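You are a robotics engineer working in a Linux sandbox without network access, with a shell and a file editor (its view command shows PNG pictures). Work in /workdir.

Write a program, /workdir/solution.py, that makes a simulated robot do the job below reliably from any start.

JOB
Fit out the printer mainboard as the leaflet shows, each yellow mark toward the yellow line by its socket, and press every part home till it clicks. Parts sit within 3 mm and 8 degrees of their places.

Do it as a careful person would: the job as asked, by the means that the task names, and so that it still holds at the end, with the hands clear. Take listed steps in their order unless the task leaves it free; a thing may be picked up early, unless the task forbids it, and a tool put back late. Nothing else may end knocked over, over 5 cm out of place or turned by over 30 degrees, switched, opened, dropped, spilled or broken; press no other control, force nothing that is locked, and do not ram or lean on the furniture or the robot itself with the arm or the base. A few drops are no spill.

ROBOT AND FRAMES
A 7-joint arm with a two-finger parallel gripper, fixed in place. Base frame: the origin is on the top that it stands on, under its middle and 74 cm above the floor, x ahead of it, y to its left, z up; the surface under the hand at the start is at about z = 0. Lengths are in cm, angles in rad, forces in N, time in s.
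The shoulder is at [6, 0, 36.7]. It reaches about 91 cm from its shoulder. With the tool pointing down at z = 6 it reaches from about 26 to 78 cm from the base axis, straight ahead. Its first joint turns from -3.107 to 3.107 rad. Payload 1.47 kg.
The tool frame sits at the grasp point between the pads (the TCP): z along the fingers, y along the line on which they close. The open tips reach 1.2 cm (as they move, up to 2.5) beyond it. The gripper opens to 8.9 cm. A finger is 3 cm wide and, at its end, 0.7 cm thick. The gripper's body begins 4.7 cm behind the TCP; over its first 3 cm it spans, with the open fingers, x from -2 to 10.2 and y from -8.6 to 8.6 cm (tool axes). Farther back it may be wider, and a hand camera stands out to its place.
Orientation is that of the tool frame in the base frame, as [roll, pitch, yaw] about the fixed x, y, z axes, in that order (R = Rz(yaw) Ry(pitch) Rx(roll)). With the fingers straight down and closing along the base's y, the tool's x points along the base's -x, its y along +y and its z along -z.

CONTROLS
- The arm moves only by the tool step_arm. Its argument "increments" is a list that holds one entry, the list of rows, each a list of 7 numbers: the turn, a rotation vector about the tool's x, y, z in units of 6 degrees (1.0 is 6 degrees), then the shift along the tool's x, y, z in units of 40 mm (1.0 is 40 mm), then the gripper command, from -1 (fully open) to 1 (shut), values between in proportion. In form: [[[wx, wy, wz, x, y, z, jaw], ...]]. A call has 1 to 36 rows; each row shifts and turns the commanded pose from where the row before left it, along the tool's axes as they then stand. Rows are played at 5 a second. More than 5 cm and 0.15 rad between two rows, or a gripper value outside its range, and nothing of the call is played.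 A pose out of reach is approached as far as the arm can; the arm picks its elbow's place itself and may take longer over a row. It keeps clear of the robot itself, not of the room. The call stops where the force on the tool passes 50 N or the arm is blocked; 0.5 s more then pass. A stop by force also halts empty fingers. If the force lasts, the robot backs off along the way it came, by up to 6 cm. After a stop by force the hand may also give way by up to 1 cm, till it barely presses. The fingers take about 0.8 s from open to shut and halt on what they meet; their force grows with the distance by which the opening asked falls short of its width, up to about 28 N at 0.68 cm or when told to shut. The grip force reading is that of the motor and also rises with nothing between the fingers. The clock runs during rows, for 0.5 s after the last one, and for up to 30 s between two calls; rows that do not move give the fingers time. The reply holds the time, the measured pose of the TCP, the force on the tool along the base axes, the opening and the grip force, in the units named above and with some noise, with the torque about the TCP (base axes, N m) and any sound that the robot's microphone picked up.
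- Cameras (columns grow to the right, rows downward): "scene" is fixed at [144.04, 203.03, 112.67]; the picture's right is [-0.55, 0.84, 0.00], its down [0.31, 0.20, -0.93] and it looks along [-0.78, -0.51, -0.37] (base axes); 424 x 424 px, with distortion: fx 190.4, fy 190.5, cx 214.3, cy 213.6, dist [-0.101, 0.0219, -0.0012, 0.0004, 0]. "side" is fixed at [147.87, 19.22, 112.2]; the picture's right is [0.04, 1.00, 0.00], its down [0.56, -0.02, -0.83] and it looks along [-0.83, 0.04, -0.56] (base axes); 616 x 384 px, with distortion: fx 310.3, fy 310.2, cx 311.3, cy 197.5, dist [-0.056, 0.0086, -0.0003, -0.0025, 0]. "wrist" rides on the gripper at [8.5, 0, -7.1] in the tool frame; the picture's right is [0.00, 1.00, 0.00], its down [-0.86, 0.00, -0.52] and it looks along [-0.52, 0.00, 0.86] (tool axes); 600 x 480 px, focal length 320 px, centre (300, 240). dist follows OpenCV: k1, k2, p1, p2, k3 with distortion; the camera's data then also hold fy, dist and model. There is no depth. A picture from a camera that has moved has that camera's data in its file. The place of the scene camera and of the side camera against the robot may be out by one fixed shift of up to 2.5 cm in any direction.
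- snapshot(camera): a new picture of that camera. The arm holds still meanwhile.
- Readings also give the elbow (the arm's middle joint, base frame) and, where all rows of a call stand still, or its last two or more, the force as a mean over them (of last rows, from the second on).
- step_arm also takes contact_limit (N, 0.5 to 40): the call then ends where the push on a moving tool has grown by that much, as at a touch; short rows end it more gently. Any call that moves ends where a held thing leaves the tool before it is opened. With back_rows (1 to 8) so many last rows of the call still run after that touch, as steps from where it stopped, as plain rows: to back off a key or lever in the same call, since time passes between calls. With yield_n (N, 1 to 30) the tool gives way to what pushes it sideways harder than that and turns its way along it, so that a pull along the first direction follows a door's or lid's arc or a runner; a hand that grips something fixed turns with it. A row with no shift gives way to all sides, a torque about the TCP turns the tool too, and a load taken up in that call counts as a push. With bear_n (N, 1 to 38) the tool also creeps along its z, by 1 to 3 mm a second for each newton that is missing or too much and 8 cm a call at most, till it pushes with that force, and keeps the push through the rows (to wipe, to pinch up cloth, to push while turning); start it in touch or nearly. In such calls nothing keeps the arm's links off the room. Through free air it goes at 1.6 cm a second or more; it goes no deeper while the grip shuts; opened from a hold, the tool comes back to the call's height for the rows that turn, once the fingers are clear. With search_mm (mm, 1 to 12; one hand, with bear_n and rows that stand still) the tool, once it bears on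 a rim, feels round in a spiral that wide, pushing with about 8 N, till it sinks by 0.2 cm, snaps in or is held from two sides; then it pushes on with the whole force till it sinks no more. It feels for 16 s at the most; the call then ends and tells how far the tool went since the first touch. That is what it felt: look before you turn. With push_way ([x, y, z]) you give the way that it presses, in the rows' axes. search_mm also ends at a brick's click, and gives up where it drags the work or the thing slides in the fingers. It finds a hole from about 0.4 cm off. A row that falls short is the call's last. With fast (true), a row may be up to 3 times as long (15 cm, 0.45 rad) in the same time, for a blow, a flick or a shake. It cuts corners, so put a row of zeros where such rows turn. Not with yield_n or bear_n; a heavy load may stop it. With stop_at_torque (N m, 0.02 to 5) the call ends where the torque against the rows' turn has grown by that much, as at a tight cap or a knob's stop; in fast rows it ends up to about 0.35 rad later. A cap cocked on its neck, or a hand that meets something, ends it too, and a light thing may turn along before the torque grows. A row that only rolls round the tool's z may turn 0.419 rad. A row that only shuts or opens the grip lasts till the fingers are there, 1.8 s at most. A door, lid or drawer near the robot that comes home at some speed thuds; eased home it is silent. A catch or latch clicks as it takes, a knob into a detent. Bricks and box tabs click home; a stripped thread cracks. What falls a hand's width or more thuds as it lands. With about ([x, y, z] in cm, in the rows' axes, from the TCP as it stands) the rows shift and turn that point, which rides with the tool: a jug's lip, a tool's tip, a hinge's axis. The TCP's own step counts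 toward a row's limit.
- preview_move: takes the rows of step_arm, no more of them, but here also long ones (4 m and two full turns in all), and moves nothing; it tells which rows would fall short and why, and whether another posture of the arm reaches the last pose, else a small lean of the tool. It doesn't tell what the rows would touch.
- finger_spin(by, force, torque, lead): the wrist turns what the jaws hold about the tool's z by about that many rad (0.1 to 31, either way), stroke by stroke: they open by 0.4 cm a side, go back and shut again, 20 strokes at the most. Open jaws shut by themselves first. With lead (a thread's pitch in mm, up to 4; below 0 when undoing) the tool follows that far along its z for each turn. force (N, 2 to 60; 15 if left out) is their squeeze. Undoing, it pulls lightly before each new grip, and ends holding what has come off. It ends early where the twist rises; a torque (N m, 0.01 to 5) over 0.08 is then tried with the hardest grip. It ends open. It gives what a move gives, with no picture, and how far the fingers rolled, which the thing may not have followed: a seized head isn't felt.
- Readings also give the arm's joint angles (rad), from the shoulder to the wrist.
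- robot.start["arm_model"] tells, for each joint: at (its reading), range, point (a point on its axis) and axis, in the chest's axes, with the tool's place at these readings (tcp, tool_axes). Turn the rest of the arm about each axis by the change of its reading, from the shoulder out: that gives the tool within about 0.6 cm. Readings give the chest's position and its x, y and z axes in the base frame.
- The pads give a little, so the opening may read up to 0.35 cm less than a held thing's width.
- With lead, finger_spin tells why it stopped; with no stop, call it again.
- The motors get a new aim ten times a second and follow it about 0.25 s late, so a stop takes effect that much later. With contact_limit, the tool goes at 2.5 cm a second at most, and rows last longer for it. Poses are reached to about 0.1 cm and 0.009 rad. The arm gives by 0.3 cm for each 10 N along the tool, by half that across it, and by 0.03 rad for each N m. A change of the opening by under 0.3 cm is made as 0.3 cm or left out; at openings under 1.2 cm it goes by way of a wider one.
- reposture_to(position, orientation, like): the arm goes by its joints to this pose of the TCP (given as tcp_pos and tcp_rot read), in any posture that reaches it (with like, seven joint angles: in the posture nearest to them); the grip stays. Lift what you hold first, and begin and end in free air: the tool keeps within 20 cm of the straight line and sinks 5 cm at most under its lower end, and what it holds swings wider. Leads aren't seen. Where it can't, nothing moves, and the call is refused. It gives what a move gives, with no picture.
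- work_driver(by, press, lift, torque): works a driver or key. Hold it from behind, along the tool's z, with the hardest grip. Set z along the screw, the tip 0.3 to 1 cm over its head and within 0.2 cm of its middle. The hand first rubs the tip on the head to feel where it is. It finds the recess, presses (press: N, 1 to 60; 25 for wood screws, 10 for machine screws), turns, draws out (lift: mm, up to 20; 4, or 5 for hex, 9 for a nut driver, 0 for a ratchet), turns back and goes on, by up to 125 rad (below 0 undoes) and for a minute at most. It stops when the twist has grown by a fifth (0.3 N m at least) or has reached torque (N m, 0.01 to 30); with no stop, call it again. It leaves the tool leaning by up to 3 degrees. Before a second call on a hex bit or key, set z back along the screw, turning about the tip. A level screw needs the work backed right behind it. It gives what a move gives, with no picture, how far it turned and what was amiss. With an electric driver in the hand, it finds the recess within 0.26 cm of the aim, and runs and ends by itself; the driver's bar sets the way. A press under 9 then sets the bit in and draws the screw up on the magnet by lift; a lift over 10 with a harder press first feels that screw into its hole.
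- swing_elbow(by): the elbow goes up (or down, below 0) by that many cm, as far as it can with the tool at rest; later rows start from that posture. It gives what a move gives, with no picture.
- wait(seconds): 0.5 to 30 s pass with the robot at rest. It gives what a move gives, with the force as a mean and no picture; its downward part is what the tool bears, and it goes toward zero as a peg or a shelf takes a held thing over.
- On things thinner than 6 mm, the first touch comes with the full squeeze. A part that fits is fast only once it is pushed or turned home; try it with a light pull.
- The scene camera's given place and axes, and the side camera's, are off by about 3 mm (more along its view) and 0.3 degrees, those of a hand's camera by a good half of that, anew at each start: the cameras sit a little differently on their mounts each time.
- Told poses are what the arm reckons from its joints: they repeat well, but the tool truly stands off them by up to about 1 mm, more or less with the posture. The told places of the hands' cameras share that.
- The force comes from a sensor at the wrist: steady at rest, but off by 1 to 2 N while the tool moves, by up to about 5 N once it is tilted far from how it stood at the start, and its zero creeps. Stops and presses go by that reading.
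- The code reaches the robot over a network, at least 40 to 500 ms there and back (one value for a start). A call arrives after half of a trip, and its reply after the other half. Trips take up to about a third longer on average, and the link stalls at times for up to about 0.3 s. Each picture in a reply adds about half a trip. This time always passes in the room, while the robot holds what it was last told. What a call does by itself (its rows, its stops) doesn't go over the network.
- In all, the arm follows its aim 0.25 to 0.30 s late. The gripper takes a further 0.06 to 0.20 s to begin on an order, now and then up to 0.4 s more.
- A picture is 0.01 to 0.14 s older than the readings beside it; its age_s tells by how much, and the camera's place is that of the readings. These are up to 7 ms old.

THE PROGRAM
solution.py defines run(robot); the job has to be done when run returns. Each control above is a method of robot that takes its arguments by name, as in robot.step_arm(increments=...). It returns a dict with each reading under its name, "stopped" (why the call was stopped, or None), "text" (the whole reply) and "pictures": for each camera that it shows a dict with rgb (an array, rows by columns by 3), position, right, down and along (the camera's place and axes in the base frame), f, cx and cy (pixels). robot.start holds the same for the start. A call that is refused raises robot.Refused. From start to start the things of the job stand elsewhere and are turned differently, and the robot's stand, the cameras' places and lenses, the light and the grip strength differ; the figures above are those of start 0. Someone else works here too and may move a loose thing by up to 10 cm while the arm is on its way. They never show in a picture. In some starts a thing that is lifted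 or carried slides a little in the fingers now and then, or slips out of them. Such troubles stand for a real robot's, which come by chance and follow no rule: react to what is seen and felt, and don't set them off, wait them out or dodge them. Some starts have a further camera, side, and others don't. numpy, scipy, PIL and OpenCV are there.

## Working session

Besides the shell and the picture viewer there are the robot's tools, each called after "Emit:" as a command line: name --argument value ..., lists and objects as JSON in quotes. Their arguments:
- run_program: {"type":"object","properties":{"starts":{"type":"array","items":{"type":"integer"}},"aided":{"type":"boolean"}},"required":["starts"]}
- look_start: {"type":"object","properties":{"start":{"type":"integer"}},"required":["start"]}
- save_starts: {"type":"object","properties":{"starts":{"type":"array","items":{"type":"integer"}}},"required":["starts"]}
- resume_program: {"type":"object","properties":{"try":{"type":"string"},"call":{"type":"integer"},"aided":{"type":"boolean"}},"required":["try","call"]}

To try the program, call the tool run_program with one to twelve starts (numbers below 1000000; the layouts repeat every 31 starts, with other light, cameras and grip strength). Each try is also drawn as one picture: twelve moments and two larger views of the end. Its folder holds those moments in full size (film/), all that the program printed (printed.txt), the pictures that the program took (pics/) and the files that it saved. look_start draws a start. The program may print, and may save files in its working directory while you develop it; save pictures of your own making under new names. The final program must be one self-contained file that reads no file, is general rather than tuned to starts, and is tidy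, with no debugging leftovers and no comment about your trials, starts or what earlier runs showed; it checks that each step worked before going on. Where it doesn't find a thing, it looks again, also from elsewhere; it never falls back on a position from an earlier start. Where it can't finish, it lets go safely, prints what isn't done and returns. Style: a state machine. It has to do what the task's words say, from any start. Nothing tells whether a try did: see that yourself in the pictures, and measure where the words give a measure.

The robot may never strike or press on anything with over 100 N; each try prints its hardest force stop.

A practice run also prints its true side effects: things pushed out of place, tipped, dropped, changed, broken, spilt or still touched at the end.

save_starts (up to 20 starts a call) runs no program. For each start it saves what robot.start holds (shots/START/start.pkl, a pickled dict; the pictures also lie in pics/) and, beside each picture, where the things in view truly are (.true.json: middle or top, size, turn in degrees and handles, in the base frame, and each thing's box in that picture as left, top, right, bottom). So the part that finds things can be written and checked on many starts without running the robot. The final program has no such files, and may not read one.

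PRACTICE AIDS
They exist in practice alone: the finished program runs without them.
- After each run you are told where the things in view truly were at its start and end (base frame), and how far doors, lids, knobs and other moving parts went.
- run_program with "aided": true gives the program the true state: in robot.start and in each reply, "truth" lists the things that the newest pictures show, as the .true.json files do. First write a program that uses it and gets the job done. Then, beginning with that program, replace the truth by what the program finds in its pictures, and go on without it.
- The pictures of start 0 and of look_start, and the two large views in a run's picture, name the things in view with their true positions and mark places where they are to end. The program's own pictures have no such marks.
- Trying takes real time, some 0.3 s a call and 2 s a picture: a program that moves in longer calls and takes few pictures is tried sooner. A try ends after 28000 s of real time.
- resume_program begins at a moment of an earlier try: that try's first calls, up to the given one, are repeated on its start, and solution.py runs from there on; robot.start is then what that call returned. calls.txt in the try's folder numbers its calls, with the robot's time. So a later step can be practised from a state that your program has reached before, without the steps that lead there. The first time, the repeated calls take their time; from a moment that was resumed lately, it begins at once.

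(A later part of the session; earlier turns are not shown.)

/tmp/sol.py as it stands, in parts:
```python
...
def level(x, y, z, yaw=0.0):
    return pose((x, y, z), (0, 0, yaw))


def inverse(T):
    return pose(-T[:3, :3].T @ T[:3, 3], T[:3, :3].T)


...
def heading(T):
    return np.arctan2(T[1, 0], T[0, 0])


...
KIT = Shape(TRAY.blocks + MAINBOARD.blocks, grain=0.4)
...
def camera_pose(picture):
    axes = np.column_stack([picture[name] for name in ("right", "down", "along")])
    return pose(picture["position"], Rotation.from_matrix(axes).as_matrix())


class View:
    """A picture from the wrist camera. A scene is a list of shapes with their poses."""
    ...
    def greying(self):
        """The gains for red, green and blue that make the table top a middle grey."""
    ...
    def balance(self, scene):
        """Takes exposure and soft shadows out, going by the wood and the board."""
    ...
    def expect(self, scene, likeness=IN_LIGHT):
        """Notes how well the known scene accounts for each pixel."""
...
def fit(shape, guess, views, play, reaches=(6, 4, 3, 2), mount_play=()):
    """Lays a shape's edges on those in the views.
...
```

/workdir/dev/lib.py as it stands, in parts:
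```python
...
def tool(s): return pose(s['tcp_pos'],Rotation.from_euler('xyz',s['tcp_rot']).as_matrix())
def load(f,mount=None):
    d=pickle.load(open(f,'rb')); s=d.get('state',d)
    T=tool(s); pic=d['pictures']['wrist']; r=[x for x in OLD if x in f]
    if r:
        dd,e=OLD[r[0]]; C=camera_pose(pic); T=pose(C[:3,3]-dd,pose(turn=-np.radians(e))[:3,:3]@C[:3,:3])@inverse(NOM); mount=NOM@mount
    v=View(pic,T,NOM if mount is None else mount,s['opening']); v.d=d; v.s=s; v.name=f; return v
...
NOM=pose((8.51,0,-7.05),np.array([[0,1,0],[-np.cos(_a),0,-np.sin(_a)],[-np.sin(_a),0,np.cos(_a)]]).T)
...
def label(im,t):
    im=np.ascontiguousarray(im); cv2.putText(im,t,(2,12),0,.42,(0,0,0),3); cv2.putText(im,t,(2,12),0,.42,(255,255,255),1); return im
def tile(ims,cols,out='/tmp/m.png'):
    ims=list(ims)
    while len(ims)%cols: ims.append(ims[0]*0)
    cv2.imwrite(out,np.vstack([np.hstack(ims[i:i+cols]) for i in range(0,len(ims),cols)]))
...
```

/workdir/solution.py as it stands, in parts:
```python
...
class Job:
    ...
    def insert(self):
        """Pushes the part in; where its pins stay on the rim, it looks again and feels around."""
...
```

Emit:
run_program --starts '[1003,2417,5150,7781,12906,33333,48271,90125,150007,404040,675309,918273]'

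```text
start 1003: the program ran to its end; ended at 1059 s after 586 calls; force stops 0; side effects: none; picture: runs/026_start1003/film.png
truly, at the start (base frame, cm): stepper driver middle [60.0, -22.5, 2.9], turned 0.0 degrees; stepper driver middle [65.8, -22.5, 2.9], turned 0.0 degrees; stepper driver middle [71.6, -22.5, 2.9], turned 90.0 degrees; stepper driver middle [65.8, -29.5, 2.9], turned -90.0 degrees; stepper driver middle [71.6, -29.5, 2.9], turned 0.0 degrees; plug-in relay middle [22.2, -22.5, 3.0], turned 0.0 degrees; red fuse middle [22.2, -36.5, 2.8], turned 0.0 degrees; blue fuse middle [22.2, -29.5, 2.8], turned 90.0 degrees; purple processor module middle [28.0, -25.5, 2.7], turned 90.0 degrees; teal radio module middle [60.0, -29.5, 2.6], turned 0.0 degrees; green terminal plug middle [16.4, -22.5, 3.0], turned 0.0 degrees; green terminal plug middle [16.4, -29.5, 3.0], turned 90.0 degrees; green terminal plug middle [16.4, -36.5, 3.0], turned 0.0 degrees; screen module middle [63.0, -36.5, 2.6], turned 0.0 degrees; menu wheel middle [64.9, -45.6, 0.8], turned -61.0 degrees; printer mainboard middle [44.0, -31.0, 2.8], turned 0.0 degrees
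truly, at the end (base frame, cm): stepper driver middle [44.3, -26.5, 3.9], turned 0.0 degrees; stepper driver middle [41.5, -26.5, 3.9], turned 0.0 degrees; stepper driver middle [47.1, -26.5, 3.9], turned 0.0 degrees; stepper driver middle [49.9, -26.5, 3.9], turned 0.0 degrees; stepper driver middle [52.7, -26.5, 3.9], turned 0.0 degrees; plug-in relay middle [38.1, -26.7, 3.9], turned 0.0 degrees; red fuse middle [38.1, -31.1, 3.7], turned 0.0 degrees; blue fuse middle [38.1, -35.5, 3.7], turned 0.0 degrees; purple processor module middle [44.1, -31.1, 3.7], turned 0.0 degrees; teal radio module middle [51.3, -31.1, 3.6], turned 0.0 degrees; green terminal plug middle [34.5, -26.7, 3.9], turned 0.0 degrees; green terminal plug middle [34.5, -31.1, 3.9], turned 0.0 degrees; green terminal plug middle [34.5, -35.5, 3.9], turned 1.0 degrees; screen module middle [44.7, -35.7, 3.6], turned 0.0 degrees; menu wheel middle [51.7, -35.5, 4.0], turned -16.0 degrees; printer mainboard middle [43.9, -31.1, 2.8], turned 0.0 degrees
The terminal plug has slipped out of the fingers.
All parts are pressed home.

start 2417: the program ran to its end; ended at 647 s after 448 calls; force stops 0; side effects: none; picture: runs/026_start2417/film.png
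truly, at the start (base frame, cm): plug-in relay middle [62.8, -37.5, 3.0], turned -180.0 degrees; red fuse middle [62.8, -23.5, 2.8], turned -180.0 degrees; blue fuse middle [62.8, -30.5, 2.8], turned -90.0 degrees; purple processor module middle [57.0, -34.4, 2.7], turned -90.0 degrees; green terminal plug middle [68.6, -37.5, 3.0], turned -180.0 degrees; green terminal plug middle [68.6, -30.5, 3.0], turned -90.0 degrees; green terminal plug middle [68.6, -23.4, 3.0], turned -180.0 degrees; screen module middle [22.0, -23.5, 2.6], turned -180.0 degrees; printer mainboard middle [41.0, -29.0, 2.8], turned -180.0 degrees; mainboard kit board middle [41.0, -30.5, 1.3], turned -180.0 degrees
truly, at the end (base frame, cm): stepper driver middle [40.7, -33.6, 3.9], turned 180.0 degrees; stepper driver middle [43.5, -33.6, 3.9], turned 180.0 degrees; stepper driver middle [35.1, -33.6, 3.9], turned 180.0 degrees; stepper driver middle [37.9, -33.6, 3.9], turned 180.0 degrees; stepper driver middle [32.3, -33.6, 3.9], turned -180.0 degrees; plug-in relay middle [46.9, -33.4, 3.9], turned 180.0 degrees; red fuse middle [46.9, -29.0, 3.7], turned -180.0 degrees; blue fuse middle [46.9, -24.6, 3.7], turned -180.0 degrees; purple processor module middle [40.9, -29.0, 3.7], turned 180.0 degrees; teal radio module middle [33.7, -29.0, 3.6], turned 180.0 degrees; green terminal plug middle [50.5, -29.0, 3.9], turned 180.0 degrees; green terminal plug middle [50.5, -24.6, 3.9], turned 180.0 degrees; green terminal plug middle [50.5, -33.4, 3.9], turned -180.0 degrees; screen module middle [40.3, -24.4, 3.6], turned -180.0 degrees; menu wheel middle [33.3, -24.6, 4.0], turned 156.0 degrees; printer mainboard middle [41.1, -29.0, 2.8], turned 180.0 degrees
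truly, parts that move: brown mailer front wall turns from 90 (shut) to 0 (open) degrees: 0 at the start, 0 to 0 on the way, 0 at the end
All parts are pressed home.

start 5150: the program ran to its end; ended at 762 s after 477 calls; force stops 0; side effects: none; picture: runs/026_start5150/film.png
truly, at the start (base frame, cm): stepper driver middle [25.0, -37.5, 2.9], turned 180.0 degrees; plug-in relay middle [62.8, -37.5, 3.0], turned 180.0 degrees; red fuse middle [62.8, -23.5, 2.8], turned 180.0 degrees; blue fuse middle [62.8, -30.5, 2.8], turned -90.0 degrees; purple processor module middle [57.0, -34.5, 2.7], turned -90.0 degrees; teal radio module middle [25.0, -30.5, 2.6], turned -180.0 degrees; green terminal plug middle [68.6, -37.5, 3.0], turned 180.0 degrees; green terminal plug middle [68.6, -30.5, 3.0], turned -90.0 degrees; green terminal plug middle [68.6, -23.5, 3.0], turned 180.0 degrees; screen module middle [22.0, -23.5, 2.6], turned 180.0 degrees; menu wheel middle [20.6, -16.3, 0.8], turned -176.0 degrees; printer mainboard middle [41.0, -29.0, 2.8], turned -180.0 degrees; mainboard kit board middle [41.0, -30.5, 1.3], turned -180.0 degrees; mainboard leaflet middle [31.5, -55.1, 13.3], turned 179.0 degrees
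truly, at the end (base frame, cm): stepper driver middle [40.6, -33.6, 3.9], turned 180.0 degrees; stepper driver middle [43.4, -33.6, 3.9], turned 180.0 degrees; stepper driver middle [37.8, -33.6, 3.9], turned 180.0 degrees; stepper driver middle [32.2, -33.6, 3.9], turned 180.0 degrees; stepper driver middle [35.0, -33.6, 3.9], turned 180.0 degrees; plug-in relay middle [46.8, -33.4, 3.9], turned 180.0 degrees; red fuse middle [46.8, -29.0, 3.7], turned 180.0 degrees; blue fuse middle [46.8, -24.6, 3.7], turned 179.0 degrees; purple processor module middle [40.8, -29.0, 3.7], turned 180.0 degrees; teal radio module middle [33.6, -29.0, 3.6], turned 180.0 degrees; green terminal plug middle [50.4, -29.0, 3.9], turned 180.0 degrees; green terminal plug middle [50.4, -24.7, 3.9], turned 180.0 degrees; green terminal plug middle [50.4, -33.5, 3.9], turned 180.0 degrees; screen module middle [40.2, -24.4, 3.6], turned 180.0 degrees; menu wheel middle [33.2, -24.6, 4.0], turned 35.0 degrees; printer mainboard middle [41.0, -29.0, 2.8], turned 180.0 degrees
truly, parts that move: brown mailer right front ear turns from 90 (shut) to 0 (open) degrees: -0 at the start, -0 to -0 on the way, -0 at the end; brown mailer front wall turns from 90 (shut) to 0 (open) degrees: 0 at the start, 0 to 0 on the way, 0 at the end; brown mailer left outer wall turns from 90 (shut) to 0 (open) degrees: -0 at the start, -0 to -0 on the way, -0 at the end; brown mailer left front ear turns from 90 (shut) to 0 (open) degrees: -0 at the start, -0 to -0 on the way, -0 at the end; brown mailer left inner wall turns from 90 (shut) to 0 (open) degrees: 0 at the start, 0 to 0 on the way, 0 at the end
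All parts are pressed home.

start 7781: the program ran to its end; ended at 1127 s after 766 calls; force stops 0; side effects: none; picture: runs/026_start7781/film.png
truly, at the start (base frame, cm): plug-in relay middle [67.8, -32.5, 3.0], turned -180.0 degrees; blue fuse middle [67.8, -25.5, 2.8], turned -90.0 degrees; purple processor module middle [62.0, -29.4, 2.7], turned -90.0 degrees; green terminal plug middle [73.6, -32.5, 3.0], turned -180.0 degrees; screen module middle [27.0, -18.5, 2.6], turned -180.0 degrees; printer mainboard middle [46.0, -24.0, 2.8], turned -180.0 degrees; mainboard kit board middle [46.0, -25.5, 1.3], turned -180.0 degrees
truly, at the end (base frame, cm): stepper driver middle [40.0, -28.6, 3.9], turned 180.0 degrees; stepper driver middle [45.6, -28.6, 3.9], turned -180.0 degrees; stepper driver middle [48.4, -28.6, 3.9], turned -180.0 degrees; stepper driver middle [37.2, -28.6, 3.9], turned -180.0 degrees; stepper driver middle [42.8, -28.6, 3.9], turned -180.0 degrees; plug-in relay middle [51.8, -28.5, 3.9], turned -180.0 degrees; red fuse middle [51.8, -24.0, 3.7], turned -180.0 degrees; blue fuse middle [51.8, -19.7, 3.7], turned -180.0 degrees; purple processor module middle [45.9, -24.0, 3.7], turned 180.0 degrees; teal radio module middle [38.6, -24.0, 3.6], turned 180.0 degrees; green terminal plug middle [55.4, -24.1, 3.9], turned -180.0 degrees; green terminal plug middle [55.4, -19.6, 3.9], turned -180.0 degrees; green terminal plug middle [55.4, -28.5, 3.9], turned -180.0 degrees; screen module middle [45.2, -19.4, 3.6], turned -180.0 degrees; menu wheel middle [38.2, -19.6, 4.0], turned -105.0 degrees; printer mainboard middle [46.0, -24.0, 2.8], turned -180.0 degrees
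The stepper driver has slipped out of the fingers.
The blue fuse has slipped out of the fingers.
The blue fuse has slipped out of the fingers.
The blue fuse has slipped out of the fingers.
All parts are pressed home.

start 12906: the program ran to its end; ended at 1080 s after 662 calls; force stops 0; side effects: none; picture: runs/026_start12906/film.png
truly, at the start (base frame, cm): stepper driver middle [60.0, -22.5, 2.9], turned 0.0 degrees; stepper driver middle [65.8, -22.5, 2.9], turned 0.0 degrees; stepper driver middle [71.6, -22.5, 2.9], turned 90.0 degrees; stepper driver middle [65.8, -29.5, 2.9], turned -90.0 degrees; stepper driver middle [71.6, -29.5, 2.9], turned 0.0 degrees; plug-in relay middle [22.2, -22.5, 3.0], turned 0.0 degrees; purple processor module middle [28.0, -25.6, 2.7], turned 90.0 degrees; teal radio module middle [60.0, -29.5, 2.6], turned 0.0 degrees; green terminal plug middle [16.4, -22.5, 3.0], turned 0.0 degrees; green terminal plug middle [16.4, -29.5, 3.0], turned 90.0 degrees; green terminal plug middle [16.4, -36.5, 3.0], turned 0.0 degrees; screen module middle [63.0, -36.5, 2.6], turned 0.0 degrees; menu wheel middle [60.7, -41.8, 0.8], turned -119.0 degrees; mainboard leaflet middle [46.2, -5.8, 13.3], turned 0.0 degrees; printer mainboard middle [44.0, -31.0, 2.8], turned 0.0 degrees; mainboard kit board middle [44.0, -29.5, 1.3], turned 0.0 degrees
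truly, at the end (base frame, cm): stepper driver middle [44.6, -24.5, 3.9], turned 3.0 degrees; stepper driver middle [41.8, -24.6, 3.9], turned 3.0 degrees; stepper driver middle [47.4, -24.3, 3.9], turned 3.0 degrees; stepper driver middle [53.0, -24.0, 3.9], turned 3.0 degrees; stepper driver middle [50.2, -24.2, 3.9], turned 3.0 degrees; plug-in relay middle [38.4, -25.0, 3.9], turned 3.0 degrees; red fuse middle [38.7, -29.4, 3.7], turned -177.0 degrees; blue fuse middle [38.9, -33.8, 3.7], turned 3.0 degrees; purple processor module middle [44.6, -29.1, 3.7], turned 3.0 degrees; teal radio module middle [51.8, -28.7, 3.6], turned 3.0 degrees; green terminal plug middle [34.8, -25.2, 3.9], turned 3.0 degrees; green terminal plug middle [35.3, -34.0, 3.9], turned 3.0 degrees; green terminal plug middle [35.1, -29.6, 4.0], turned 3.0 degrees; screen module middle [45.5, -33.6, 3.6], turned 3.0 degrees; menu wheel middle [52.5, -33.1, 4.0], turned -71.0 degrees; printer mainboard middle [44.5, -29.1, 2.8], turned 3.0 degrees
The red fuse has slipped out of the fingers.
All parts are pressed home.

start 33333: the program ran to its end; ended at 969 s after 618 calls; force stops 0; side effects: none; picture: runs/026_start33333/film.png
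truly, at the start (base frame, cm): stepper driver middle [25.0, -32.5, 2.9], turned -180.0 degrees; stepper driver middle [19.2, -32.5, 2.9], turned -180.0 degrees; stepper driver middle [13.4, -32.5, 2.9], turned -90.0 degrees; stepper driver middle [19.2, -25.5, 2.9], turned 90.0 degrees; stepper driver middle [13.4, -25.5, 2.9], turned -180.0 degrees; plug-in relay middle [62.8, -32.5, 3.0], turned -180.0 degrees; red fuse middle [62.8, -18.5, 2.8], turned -180.0 degrees; blue fuse middle [62.8, -25.5, 2.8], turned -90.0 degrees; purple processor module middle [57.0, -29.4, 2.7], turned -90.0 degrees; teal radio module middle [25.0, -25.5, 2.6], turned -180.0 degrees; green terminal plug middle [68.6, -32.5, 3.0], turned -180.0 degrees; green terminal plug middle [68.6, -25.5, 3.0], turned -90.0 degrees; green terminal plug middle [68.6, -18.4, 3.0], turned -180.0 degrees; screen module middle [22.0, -18.5, 2.6], turned -180.0 degrees; printer mainboard middle [41.0, -24.0, 2.8], turned -180.0 degrees; mainboard kit board middle [41.0, -25.5, 1.3], turned -180.0 degrees
truly, at the end (base frame, cm): stepper driver middle [40.6, -28.6, 3.9], turned 180.0 degrees; stepper driver middle [43.4, -28.6, 3.9], turned 180.0 degrees; stepper driver middle [32.2, -28.6, 3.9], turned 180.0 degrees; stepper driver middle [35.0, -28.6, 3.9], turned 179.0 degrees; stepper driver middle [37.8, -28.6, 3.9], turned 180.0 degrees; plug-in relay middle [46.8, -28.4, 3.9], turned 180.0 degrees; red fuse middle [46.8, -24.0, 3.7], turned 180.0 degrees; blue fuse middle [46.9, -19.6, 3.7], turned 179.0 degrees; purple processor module middle [40.9, -24.0, 3.7], turned 180.0 degrees; teal radio module middle [33.6, -24.0, 3.6], turned 180.0 degrees; green terminal plug middle [50.4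, -28.4, 4.0], turned 180.0 degrees; green terminal plug middle [50.5, -19.6, 3.9], turned -180.0 degrees; green terminal plug middle [50.4, -24.1, 3.9], turned 179.0 degrees; screen module middle [40.3, -19.4, 3.6], turned 180.0 degrees; menu wheel middle [33.3, -19.6, 4.0], turned -113.0 degrees; printer mainboard middle [41.0, -24.0, 2.8], turned 180.0 degrees
All parts are pressed home.

start 48271: the program ran to its end; ended at 896 s after 506 calls; force stops 1, the hardest at 53 N; side effects: none; picture: runs/026_start48271/film.png
truly, at the start (base frame, cm): stepper driver middle [25.0, -37.5, 2.9], turned -180.0 degrees; stepper driver middle [19.2, -37.5, 2.9], turned -180.0 degrees; stepper driver middle [13.4, -37.5, 2.9], turned -90.0 degrees; stepper driver middle [19.2, -30.5, 2.9], turned 90.0 degrees; stepper driver middle [13.4, -30.5, 2.9], turned -180.0 degrees; plug-in relay middle [62.8, -37.5, 3.0], turned -180.0 degrees; red fuse middle [62.8, -23.5, 2.8], turned -180.0 degrees; blue fuse middle [62.8, -30.5, 2.8], turned -90.0 degrees; purple processor module middle [57.0, -34.4, 2.7], turned -90.0 degrees; teal radio module middle [25.0, -30.5, 2.6], turned -180.0 degrees; green terminal plug middle [68.6, -37.5, 3.0], turned -180.0 degrees; green terminal plug middle [68.6, -30.5, 3.0], turned -90.0 degrees; green terminal plug middle [68.6, -23.4, 3.0], turned -180.0 degrees; screen module middle [22.0, -23.5, 2.6], turned -180.0 degrees; menu wheel middle [20.6, -16.3, 0.8], turned -176.0 degrees; mainboard leaflet middle [31.5, -55.1, 13.3], turned 179.0 degrees
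truly, at the end (base frame, cm): stepper driver middle [43.5, -33.6, 3.9], turned -180.0 degrees; stepper driver middle [40.7, -33.6, 3.9], turned -180.0 degrees; stepper driver middle [37.9, -33.6, 3.9], turned -180.0 degrees; stepper driver middle [32.3, -33.6, 3.9], turned -180.0 degrees; stepper driver middle [35.1, -33.6, 3.9], turned -180.0 degrees; plug-in relay middle [46.9, -33.4, 3.9], turned -179.0 degrees; red fuse middle [46.9, -29.0, 3.7], turned -180.0 degrees; blue fuse middle [46.8, -24.6, 3.7], turned -180.0 degrees; purple processor module middle [40.9, -29.0, 3.7], turned -180.0 degrees; teal radio module middle [33.7, -29.0, 3.6], turned -180.0 degrees; green terminal plug middle [50.5, -28.9, 3.9], turned -180.0 degrees; green terminal plug middle [50.4, -24.6, 3.9], turned 180.0 degrees; green terminal plug middle [50.5, -33.4, 3.9], turned -180.0 degrees; screen module middle [40.2, -24.4, 3.6], turned 180.0 degrees; menu wheel middle [33.2, -24.6, 4.0], turned 45.0 degrees; printer mainboard middle [41.1, -29.0, 2.8], turned -180.0 degrees
truly, parts that move: brown mailer right inner wall turns from 90 (shut) to 0 (open) degrees: 0 at the start, 0 to 0 on the way, 0 at the end; brown mailer right outer wall turns from 90 (shut) to 0 (open) degrees: -0 at the start, -0 to -0 on the way, -0 at the end; brown mailer back wall turns from 90 (shut) to 0 (open) degrees: -0 at the start, -0 to -0 on the way, -0 at the end; brown mailer front wall turns from 90 (shut) to 0 (open) degrees: 0 at the start, 0 to 0 on the way, 0 at the end; brown mailer left outer wall turns from 90 (shut) to 0 (open) degrees: -0 at the start, -0 to -0 on the way, -0 at the end; brown mailer left front ear turns from 90 (shut) to 0 (open) degrees: -0 at the start, -0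 to -0 on the way, -0 at the end; brown mailer left inner wall turns from 90 (shut) to 0 (open) degrees: 0 at the start, 0 to 0 on the way, 0 at the end
All parts are pressed home.

start 90125: the program ran to its end; ended at 976 s after 616 calls; force stops 0; side effects: none; picture: runs/026_start90125/film.png
truly, at the start (base frame, cm): plug-in relay middle [62.8, -32.5, 3.0], turned -180.0 degrees; red fuse middle [62.8, -18.5, 2.8], turned -180.0 degrees; blue fuse middle [62.8, -25.5, 2.8], turned -90.0 degrees; purple processor module middle [57.0, -29.4, 2.7], turned -90.0 degrees; green terminal plug middle [68.6, -32.5, 3.0], turned -180.0 degrees; green terminal plug middle [68.6, -25.5, 3.0], turned -90.0 degrees; green terminal plug middle [68.6, -18.4, 3.0], turned -180.0 degrees; screen module middle [22.0, -18.5, 2.6], turned -180.0 degrees; printer mainboard middle [41.0, -24.0, 2.8], turned -180.0 degrees; mainboard kit board middle [41.0, -25.5, 1.3], turned -180.0 degrees; mainboard leaflet middle [46.6, -49.5, 13.3], turned -179.0 degrees
truly, at the end (base frame, cm): stepper driver middle [35.0, -28.6, 3.9], turned 179.0 degrees; stepper driver middle [43.4, -28.6, 3.9], turned 180.0 degrees; stepper driver middle [32.2, -28.6, 3.9], turned 180.0 degrees; stepper driver middle [40.6, -28.6, 3.9], turned 180.0 degrees; stepper driver middle [37.8, -28.6, 3.9], turned 180.0 degrees; plug-in relay middle [46.8, -28.5, 3.9], turned 180.0 degrees; red fuse middle [46.8, -24.0, 3.7], turned 180.0 degrees; blue fuse middle [46.9, -19.7, 3.7], turned 180.0 degrees; purple processor module middle [40.9, -24.0, 3.8], turned 180.0 degrees; teal radio module middle [33.6, -24.0, 3.6], turned 180.0 degrees; green terminal plug middle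 [50.4, -28.4, 3.9], turned 180.0 degrees; green terminal plug middle [50.5, -19.7, 3.9], turned 180.0 degrees; green terminal plug middle [50.4, -24.0, 3.9], turned 180.0 degrees; screen module middle [40.3, -19.4, 3.6], turned 180.0 degrees; menu wheel middle [33.3, -19.6, 4.0], turned -12.0 degrees; printer mainboard middle [41.0, -24.0, 2.8], turned 180.0 degrees
truly, parts that move: brown mailer left inner wall turns from 90 (shut) to 0 (open) degrees: 0 at the start, 0 to 0 on the way, 0 at the end
All parts are pressed home.

start 150007: the program ran to its end; ended at 708 s after 460 calls; force stops 0; side effects: none; picture: runs/026_start150007/film.png
truly, at the start (base frame, cm): stepper driver middle [58.3, 26.5, 2.9], turned 45.0 degrees; stepper driver middle [62.4, 30.6, 2.9], turned 45.0 degrees; stepper driver middle [66.5, 34.7, 2.9], turned 135.0 degrees; stepper driver middle [67.4, 25.7, 2.9], turned -45.0 degrees; stepper driver middle [71.5, 29.8, 2.9], turned 45.0 degrees; plug-in relay middle [31.6, -0.2, 3.0], turned 45.0 degrees; purple processor module middle [37.9, 1.7, 2.7], turned 135.0 degrees; teal radio module middle [63.3, 21.6, 2.6], turned 45.0 degrees; green terminal plug middle [27.5, -4.3, 3.0], turned 45.0 degrees; green terminal plug middle [37.4, -14.2, 3.0], turned 45.0 degrees; screen module middle [70.4, 18.7, 2.6], turned 45.0 degrees; menu wheel middle [73.2, 26.0, 2.2], turned -70.0 degrees; mainboard leaflet middle [33.5, 26.3, 13.3], turned 40.0 degrees; printer mainboard middle [53.0, 9.2, 2.8], turned 45.0 degrees; mainboard kit board middle [52.0, 10.3, 1.3], turned 45.0 degrees
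truly, at the end (base frame, cm): stepper driver middle [50.1, 12.7, 3.9], turned 45.0 degrees; stepper driver middle [48.1, 10.7, 3.9], turned 45.0 degrees; stepper driver middle [52.1, 14.7, 3.9], turned 45.0 degrees; stepper driver middle [54.1, 16.7, 3.9], turned 45.0 degrees; stepper driver middle [56.0, 18.7, 3.9], turned 45.0 degrees; plug-in relay middle [45.9, 8.2, 3.9], turned 45.0 degrees; red fuse middle [49.0, 5.1, 3.7], turned 45.0 degrees; blue fuse middle [52.1, 2.0, 3.7], turned 45.0 degrees; purple processor module middle [53.2, 9.3, 3.7], turned 45.0 degrees; teal radio module middle [58.3, 14.4, 3.6], turned 45.0 degrees; green terminal plug middle [43.3, 5.6, 3.9], turned 45.0 degrees; green terminal plug middle [46.4, 2.5, 3.9], turned 45.0 degrees; green terminal plug middle [49.6, -0.6, 3.9], turned 45.0 degrees; screen module middle [56.9, 6.5, 3.6], turned 45.0 degrees; menu wheel middle [61.7, 11.6, 4.0], turned -99.0 degrees; printer mainboard middle [53.1, 9.2, 2.8], turned 45.0 degrees
All parts are pressed home.

start 404040: the program ran to its end; ended at 673 s after 438 calls; force stops 0; side effects: none; picture: runs/026_start404040/film.png
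truly, at the start (base frame, cm): plug-in relay middle [62.8, -32.5, 3.0], turned -180.0 degrees; red fuse middle [62.8, -18.5, 2.8], turned -180.0 degrees; blue fuse middle [62.8, -25.5, 2.8], turned -90.0 degrees; purple processor module middle [57.0, -29.4, 2.7], turned -90.0 degrees; green terminal plug middle [68.6, -32.5, 3.0], turned -180.0 degrees; green terminal plug middle [68.6, -25.5, 3.0], turned -90.0 degrees; green terminal plug middle [68.6, -18.4, 3.0], turned -180.0 degrees; screen module middle [22.0, -18.5, 2.6], turned -180.0 degrees; printer mainboard middle [41.0, -24.0, 2.8], turned -180.0 degrees; mainboard kit board middle [41.0, -25.5, 1.3], turned -180.0 degrees
truly, at the end (base frame, cm): stepper driver middle [35.1, -28.6, 3.9], turned 180.0 degrees; stepper driver middle [37.9, -28.6, 3.9], turned -180.0 degrees; stepper driver middle [32.3, -28.6, 3.9], turned 180.0 degrees; stepper driver middle [43.5, -28.6, 3.9], turned -180.0 degrees; stepper driver middle [40.7, -28.6, 3.9], turned -180.0 degrees; plug-in relay middle [46.9, -28.4, 3.9], turned -180.0 degrees; red fuse middle [46.9, -24.0, 3.7], turned -180.0 degrees; blue fuse middle [46.9, -19.6, 3.7], turned -180.0 degrees; purple processor module middle [40.9, -24.0, 3.7], turned -180.0 degrees; teal radio module middle [33.6, -24.0, 3.6], turned 180.0 degrees; green terminal plug middle [50.5, -24.0, 3.9], turned -180.0 degrees; green terminal plug middle [50.5, -19.6, 3.9], turned -180.0 degrees; green terminal plug middle [50.5, -28.4, 4.0], turned -180.0 degrees; screen module middle [40.3, -19.4, 3.6], turned 180.0 degrees; menu wheel middle [33.3, -19.6, 4.0], turned 153.0 degrees; printer mainboard middle [41.1, -24.0, 2.8], turned -180.0 degrees
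truly, parts that move: brown mailer front wall turns from 90 (shut) to 0 (open) degrees: 0 at the start, 0 to 0 on the way, 0 at the end
All parts are pressed home.

start 675309: the program ran to its end; ended at 1026 s after 622 calls; force stops 0; side effects: none; picture: runs/026_start675309/film.png
truly, at the start (base frame, cm): plug-in relay middle [22.5, 22.2, 3.0], turned 90.0 degrees; red fuse middle [36.5, 22.2, 2.8], turned 90.0 degrees; blue fuse middle [29.5, 22.2, 2.8], turned -180.0 degrees; purple processor module middle [25.5, 28.0, 2.7], turned 180.0 degrees; green terminal plug middle [22.5, 16.4, 3.0], turned 90.0 degrees; green terminal plug middle [29.5, 16.4, 3.0], turned -180.0 degrees; green terminal plug middle [36.5, 16.4, 3.0], turned 90.0 degrees; screen module middle [36.5, 63.0, 2.6], turned 90.0 degrees; printer mainboard middle [31.0, 44.0, 2.8], turned 90.0 degrees; mainboard kit board middle [29.5, 44.0, 1.3], turned 90.0 degrees
truly, at the end (base frame, cm): stepper driver middle [26.3, 41.6, 3.9], turned 90.0 degrees; stepper driver middle [26.3, 44.4, 3.9], turned 90.0 degrees; stepper driver middle [26.3, 47.2, 3.9], turned 90.0 degrees; stepper driver middle [26.4, 50.0, 3.9], turned 89.0 degrees; stepper driver middle [26.4, 52.8, 3.9], turned 90.0 degrees; plug-in relay middle [26.5, 38.2, 3.9], turned 90.0 degrees; red fuse middle [30.9, 38.1, 3.7], turned 90.0 degrees; blue fuse middle [35.3, 38.1, 3.8], turned 90.0 degrees; purple processor module middle [30.9, 44.1, 3.7], turned 90.0 degrees; teal radio module middle [31.0, 51.3, 3.6], turned 90.0 degrees; green terminal plug middle [26.5, 34.6, 3.9], turned 90.0 degrees; green terminal plug middle [30.9, 34.5, 3.9], turned 90.0 degrees; green terminal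 plug middle [35.3, 34.5, 4.0], turned 90.0 degrees; screen module middle [35.5, 44.7, 3.6], turned 90.0 degrees; menu wheel middle [35.4, 51.7, 4.0], turned 133.0 degrees; printer mainboard middle [30.9, 43.9, 2.8], turned 90.0 degrees
The blue fuse has slipped out of the fingers.
The terminal plug has slipped out of the fingers.
All parts are pressed home.

start 918273: the program ran to its end; ended at 673 s after 447 calls; force stops 0; side effects: none; picture: runs/026_start918273/film.png
truly, at the start (base frame, cm): stepper driver middle [20.0, -37.5, 2.9], turned -180.0 degrees; stepper driver middle [14.2, -37.5, 2.9], turned -180.0 degrees; stepper driver middle [8.4, -37.5, 2.9], turned -90.0 degrees; stepper driver middle [14.2, -30.5, 2.9], turned 90.0 degrees; stepper driver middle [8.4, -30.5, 2.9], turned -180.0 degrees; plug-in relay middle [57.8, -37.5, 3.0], turned -180.0 degrees; red fuse middle [57.8, -23.5, 2.8], turned -180.0 degrees; blue fuse middle [57.8, -30.5, 2.8], turned -90.0 degrees; purple processor module middle [52.0, -34.4, 2.7], turned -90.0 degrees; teal radio module middle [20.0, -30.5, 2.6], turned -180.0 degrees; green terminal plug middle [63.6, -37.5, 3.0], turned -180.0 degrees; green terminal plug middle [63.6, -30.5, 3.0], turned -90.0 degrees; green terminal plug middle [63.6, -23.4, 3.0], turned -180.0 degrees; screen module middle [17.0, -23.5, 2.6], turned -180.0 degrees; menu wheel middle [18.3, -19.8, 2.2], turned 174.0 degrees; mainboard leaflet middle [33.2, -53.9, 13.3], turned -179.0 degrees
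truly, at the end (base frame, cm): stepper driver middle [38.5, -33.6, 3.9], turned -180.0 degrees; stepper driver middle [35.7, -33.6, 3.9], turned 180.0 degrees; stepper driver middle [32.9, -33.6, 3.9], turned -180.0 degrees; stepper driver middle [30.1, -33.6, 3.9], turned -180.0 degrees; stepper driver middle [27.3, -33.6, 3.9], turned -180.0 degrees; plug-in relay middle [41.9, -33.4, 3.9], turned -180.0 degrees; red fuse middle [41.9, -29.0, 3.7], turned -180.0 degrees; blue fuse middle [41.8, -24.6, 3.7], turned -180.0 degrees; purple processor module middle [35.9, -29.0, 3.8], turned -180.0 degrees; teal radio module middle [28.7, -29.0, 3.6], turned -180.0 degrees; green terminal plug middle [45.5, -29.0, 3.9], turned -180.0 degrees; green terminal plug middle [45.5, -33.4, 3.9], turned -180.0 degrees; screen module middle [35.2, -24.4, 3.6], turned -180.0 degrees; menu wheel middle [28.2, -24.6, 4.0], turned 84.0 degrees; printer mainboard middle [36.1, -29.0, 2.8], turned -180.0 degrees; mainboard kit board middle [36.0, -30.5, 1.3], turned -180.0 degrees
truly, parts that move: brown mailer right inner wall turns from 90 (shut) to 0 (open) degrees: 0 at the start, 0 to 0 on the way, 0 at the end; brown mailer right outer wall turns from 90 (shut) to 0 (open) degrees: -0 at the start, -0 to -0 on the way, -0 at the end; brown mailer front wall turns from 90 (shut) to 0 (open) degrees: 0 at the start, 0 to 0 on the way, 0 at the end; brown mailer left outer wall turns from 90 (shut) to 0 (open) degrees: -0 at the start, -0 to -0 on the way, -0 at the end; brown mailer left front ear turns from 90 (shut) to 0 (open) degrees: -0 at the start, -0 to -0 on the way, -0 at the end; brown mailer left inner wall turns from 90 (shut) to 0 (open) degrees: 0 at the start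, 0 to 0 on the way, 0 at the end
All parts are pressed home.
```

```bash
cd /workdir && md5sum solution.py runs/026_start1003/solution.py && for r in runs/026_*; do echo -n "${r#runs/026_start}:$(ls $r/pics/*wrist.png | wc -l) "; done; echo; ls runs/026_start12906/pics | head -8; cat > /tmp/v.py <<'E'
import sys; sys.path.insert(0,'/workdir/dev')
from lib import *
ims=[]
for r in (1003,2417,5150,7781,12906,33333,48271,90125,150007,404040,675309,918273):
    fs=sorted(glob.glob(f'runs/026_start{r}/pics/*wrist.png'))
    ims.append(label(cv2.imread(fs[-2])[:340],f'{r} {os.path.basename(fs[-2])}'))
tile(ims,3)
for r in (12906,33333,90125):
    fs=sorted(glob.glob(f'runs/026_start{r}/pics/*wrist.png'))[12:]
    tile([label(cv2.resize(cv2.imread(f)[:400],(210,140),interpolation=cv2.INTER_AREA),os.path.basename(f)[:3]) for f in fs],9,f'/tmp/m{r}.png')
E
OMP_NUM_THREADS=1 python3 /tmp/v.py
```

```text
adfb1fcce4e3248b2724c04260e117bd  solution.py
adfb1fcce4e3248b2724c04260e117bd  runs/026_start1003/solution.py
1003:64 12906:87 150007:49 2417:48 33333:64 404040:47 48271:54 5150:53 675309:69 7781:95 90125:69 918273:48 
000_scene.json
000_scene.png
000_side.json
000_side.png
000_wrist.json
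000_wrist.png
005_wrist.json
005_wrist.png
```

View /tmp/m.png

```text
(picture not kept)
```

View /tmp/m12906.png

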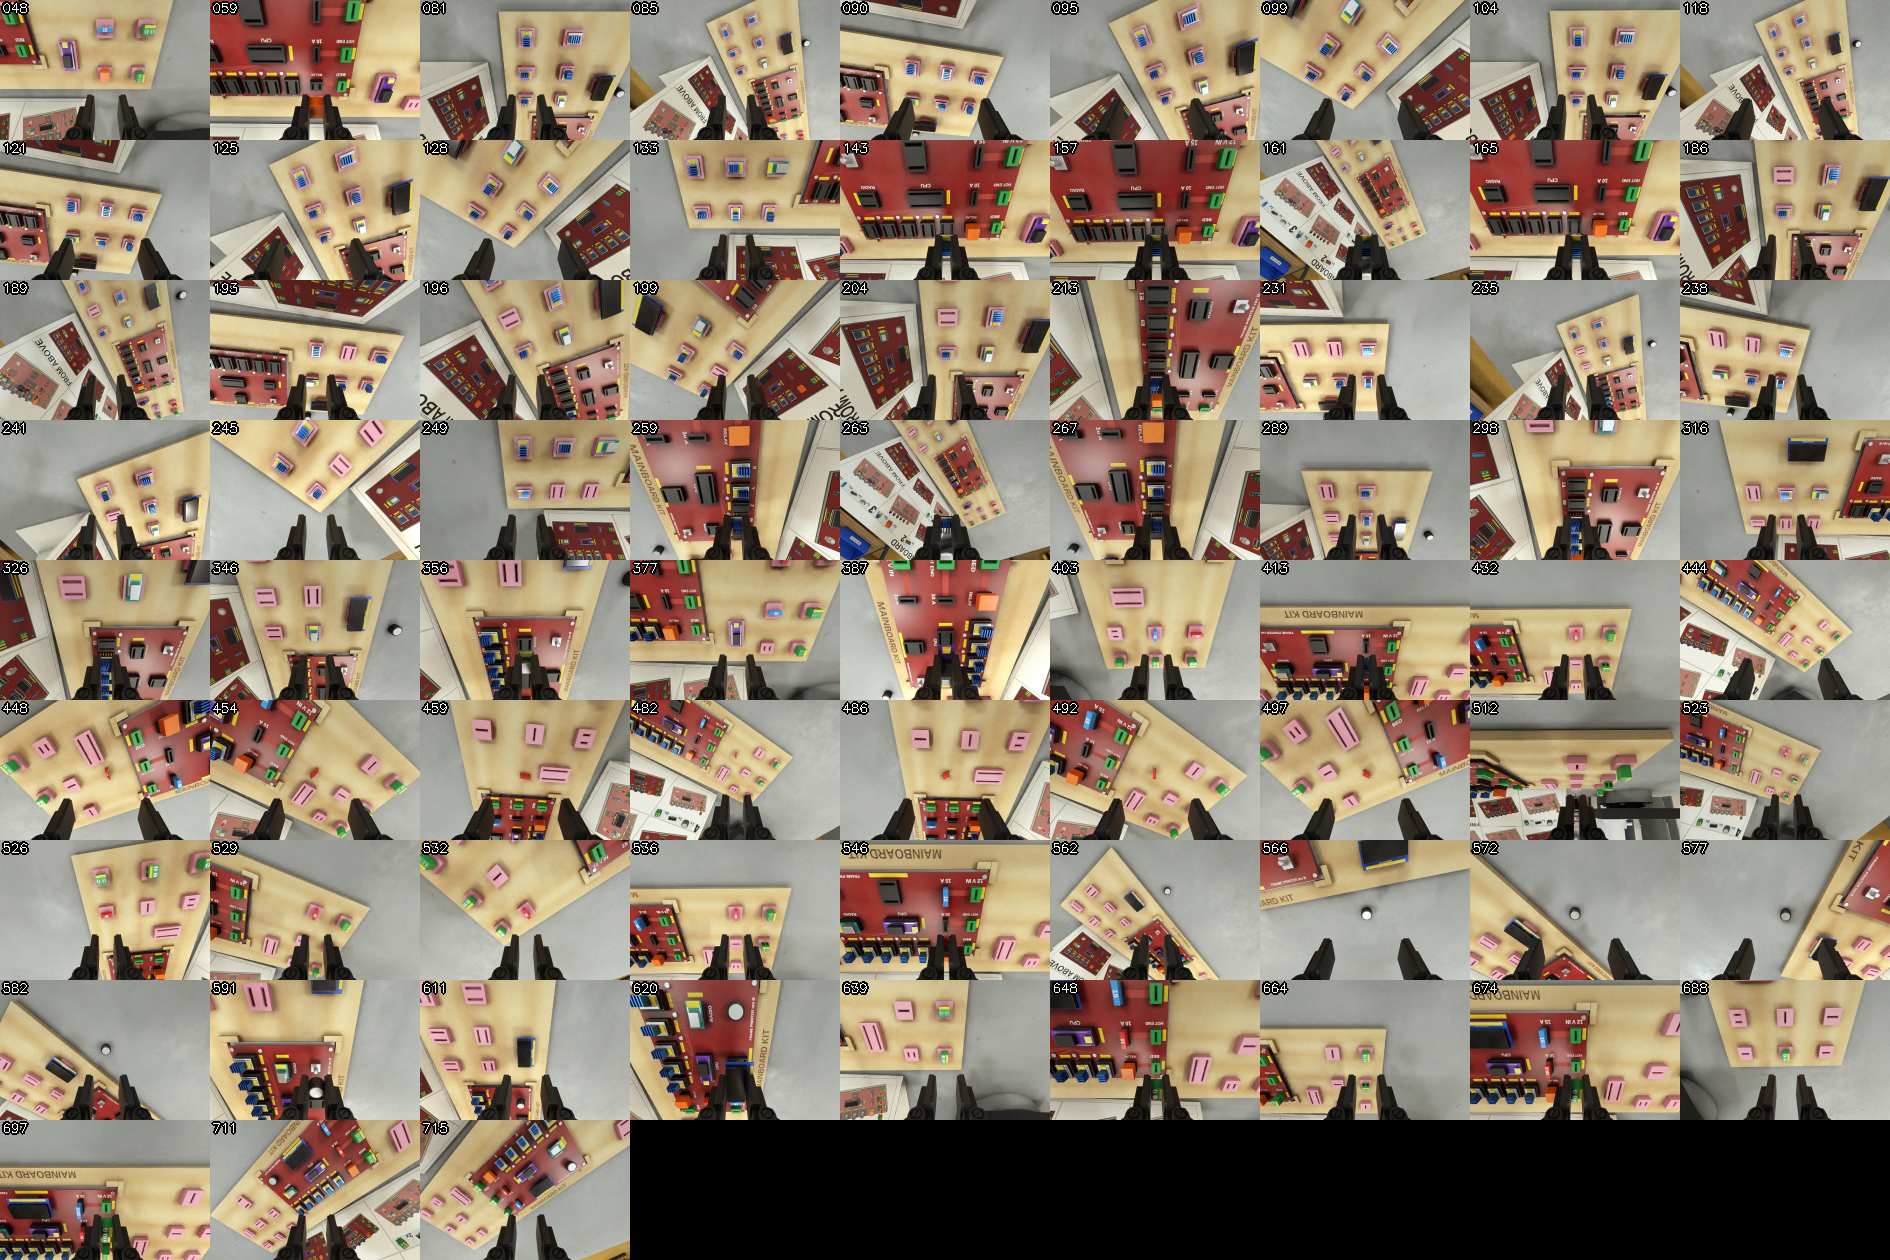

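```bash
cd /workdir && cat runs/026_start12906/pics/081_wrist.json | tr -d ' \n' | cut -c1-400; echo; cat > dev/raw.py <<'E'
import sys,json; sys.path.insert(0,'/workdir/dev')
from lib import *
def raw(f,opening=3):
    p=json.load(open(f[:-4]+'.json')); p['rgb']=cv2.imread(f)[:,:,::-1]
    v=View(p,camera_pose(p)@inverse(NOM),NOM,opening); v.name=os.path.basename(f)[:3]; return v
E
cat > /tmp/v.py <<'E'
import sys; sys.path.insert(0,'/workdir/dev')
from raw import *
fs=sorted(glob.glob('runs/026_start12906/pics/*wrist.png'))
g=raw(fs[1]).greying()
A,B=level(44,-31,0,0),level(44.5,-29.1,0,.052)
for f in fs[1:48]:
    v=raw(f); v.rgb*=g; v.balance([(KIT,B)]); v.expect([])
    r=[fit(KIT,G,[v],(1,1,.1,.003,.003,.05),(20,14,8,4,2)) for G in (A,B)]
    T,e=max(r,key=lambda x:x[1])
    print(v.name,'%.2f'%e,T[:2,3].round(1),'%.1f'%np.degrees(heading(T)),'tool',v.tool[:3,3].round(1),'%.0f'%np.degrees(heading(v.tool)))
E
OMP_NUM_THREADS=1 python3 /tmp/v.py; sed -n '36,75p' runs/026_start12906/calls.txt | tr '\n' ';'
```

```text
{"position":[74.36,-22.44,20.02],"right":[0.006,-1.0,-0.0006],"down":[-0.8568,-0.0055,0.5155],"along":[-0.5155,-0.0026,-0.8569],"f":320.5,"cx":300.0,"cy":240.0,"age_s":0.024}

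005 0.87 [ 43.8 -31.3] 0.2 tool [ 51.7 -25.   42. ] -29
009 0.90 [ 44.  -30.9] 0.4 tool [ 46.1 -30.8  13.4] -171
013 0.94 [ 43.9 -31. ] 0.4 tool [ 43.6 -28.8  13.3] -86
016 0.93 [ 44.  -31.1] 0.4 tool [ 41.5 -31.4  13.3] 6
020 0.95 [ 44.1 -31. ] 0.4 tool [ 43.8 -33.5  13.3] 92
024 0.93 [ 44.1 -31.2] 0.3 tool [ 65.6 -30.6  21.3] 94
028 0.78 [ 43.8 -31.3] 0.3 tool [ 64.4 -28.8  21.3] -26
032 0.98 [ 43.9 -31.1] 0.3 tool [ 66.7 -28.6  21.3] -146
035 0.83 [ 44.  -30.7] 0.4 tool [ 23.7 -29.8  21.3] 179
039 0.92 [ 43.8 -30.9] 0.4 tool [ 21.7 -28.6  21.3] -61
043 0.90 [ 44.1 -30.9] 0.4 tool [ 21.7 -30.8  21.3] 59
048 0.86 [ 44.  -30.8] 0.5 tool [ 22.1 -22.6  12.9] -89
059 0.92 [ 43.9 -30.9] 0.4 tool [ 38.2 -26.4   9.4] -89
081 0.75 [ 44.  -31.3] 0.3 tool [ 65.9 -22.5  13. ] 0
085 0.88 [ 43.9 -31.3] 0.2 tool [ 65.8 -23.   26.1] -21
090 0.81 [ 44.2 -31.2] 0.3 tool [ 65.7 -22.7  12.7] 99
095 0.64 [ 43.9 -31.3] 0.2 tool [ 65.4 -22.3  12.7] -21
099 0.92 [ 43.8 -31.2] 0.3 tool [ 65.8 -22.2  12.7] -141
104 0.69 [ 44.  -31.3] 0.2 tool [ 65.8 -22.2  12.9] -0
118 0.77 [ 44.2 -30.8] 1.1 tool [ 65.9 -22.6  26.2] -20
121 0.84 [ 44.5 -30.6] 1.2 tool [ 66.  -22.   13.3] 100
125 0.66 [ 44.2 -30.7] 1.1 tool [ 65.7 -21.7  13.3] -20
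128 1.00 [ 44.2 -30.6] 1.2 tool [ 66.1 -21.6  13.3] -140
133 0.88 [ 44.2 -30.6] 1.1 tool [ 65.9 -21.5  12.9] -89
143 0.88 [ 44.1 -29.7] 2.5 tool [ 41.8 -25.9   9.6] -89
157 0.86 [ 44.1 -29.7] 2.5 tool [ 41.9 -26.    9.1] -89
161 0.88 [ 44.  -30.1] 2.3 tool [ 51.7 -24.9  42. ] -29
165 0.89 [ 44.1 -29.7] 2.5 tool [ 41.4 -25.3   9.6] -88
186 0.77 [ 44.1 -30.1] 2.5 tool [ 59.6 -21.   13. ] 2
189 0.88 [ 44.1 -30.1] 2.4 tool [ 59.6 -21.2  26.1] -22
193 0.89 [ 44.3 -29.9] 2.5 tool [ 59.9 -21.1  13.3] 99
196 0.86 [ 44.1 -30. ] 2.4 tool [ 59.6 -20.7  13.3] -21
199 0.97 [ 44.1 -29.8] 2.5 tool [ 60.  -20.6  13.3] -141
204 0.81 [ 44.1 -30.1] 2.5 tool [ 59.8 -20.4  13. ] 2
213 0.79 [ 44.2 -29.9] 2.5 tool [ 44.3 -25.    9.6] 3
231 0.78 [ 44.3 -30. ] 2.2 tool [ 71.  -21.1  13. ] 92
235 0.88 [ 44.  -30.2] 2.4 tool [ 71.4 -20.8  26.1] -17
238 0.69 [ 44.3 -30.1] 2.4 tool [ 71.4 -20.7  13. ] 103
241 0.92 [ 44.1 -30.1] 2.3 tool [ 71.1 -20.4  12.9] -17
245 1.00 [ 44. -30.] 2.5 tool [ 71.6 -20.3  13. ] -137
249 0.87 [ 44.  -30.1] 2.5 tool [ 71.1 -20.3  13. ] -88
259 0.74 [ 44.6 -29. ] 3.6 tool [ 47.1 -25.1   9.7] -178
263 0.86 [ 44.4 -29.5] 3.5 tool [ 51.7 -25.   42. ] -29
267 0.67 [ 44.6 -29. ] 3.6 tool [ 47.3 -24.4   9.7] -177
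289 0.76 [ 44.4 -29.5] 3.6 tool [ 71.8 -25.9  13. ] 4
298 0.70 [ 44.6 -29.3] 3.6 tool [ 50.2 -24.1   9.7] 3
316 0.79 [ 44.4 -29.3] 3.6 tool [ 66.3 -26.6  13. ] -86
36 91.5 s step_arm;37 92.7 s wait;38 92.9 s snapshot;39 94.5 s step_arm;40 96.8 s step_arm;41 98.2 s step_arm;42 99.6 s step_arm;43 100.8 s step_arm;44 102.3 s step_arm;45 104.3 s step_arm;46 105.5 s wait;47 105.7 s snapshot;48 107.1 s step_arm;49 108.5 s step_arm;50 109.4 s step_arm;51 112.0 s step_arm;52 114.5 s step_arm;53 117.1 s step_arm;54 119.7 s step_arm;55 122.2 s step_arm;56 123.2 s step_arm;57 124.1 s step_arm;58 125.1 s step_arm;59 126.1 s step_arm;60 127.2 s step_arm;61 128.8 s step_arm;62 131.9 s reposture_to;63 133.4 s step_arm;64 134.6 s wait;65 134.8 s snapshot;66 136.7 s reposture_to;67 137.9 s wait;68 138.1 s snapshot;69 145.7 s reposture_to;70 147.2 s step_arm;71 148.4 s wait;72 148.7 s snapshot;73 152.3 s reposture_to;74 153.3 s step_arm;75 154.5 s wait;
```

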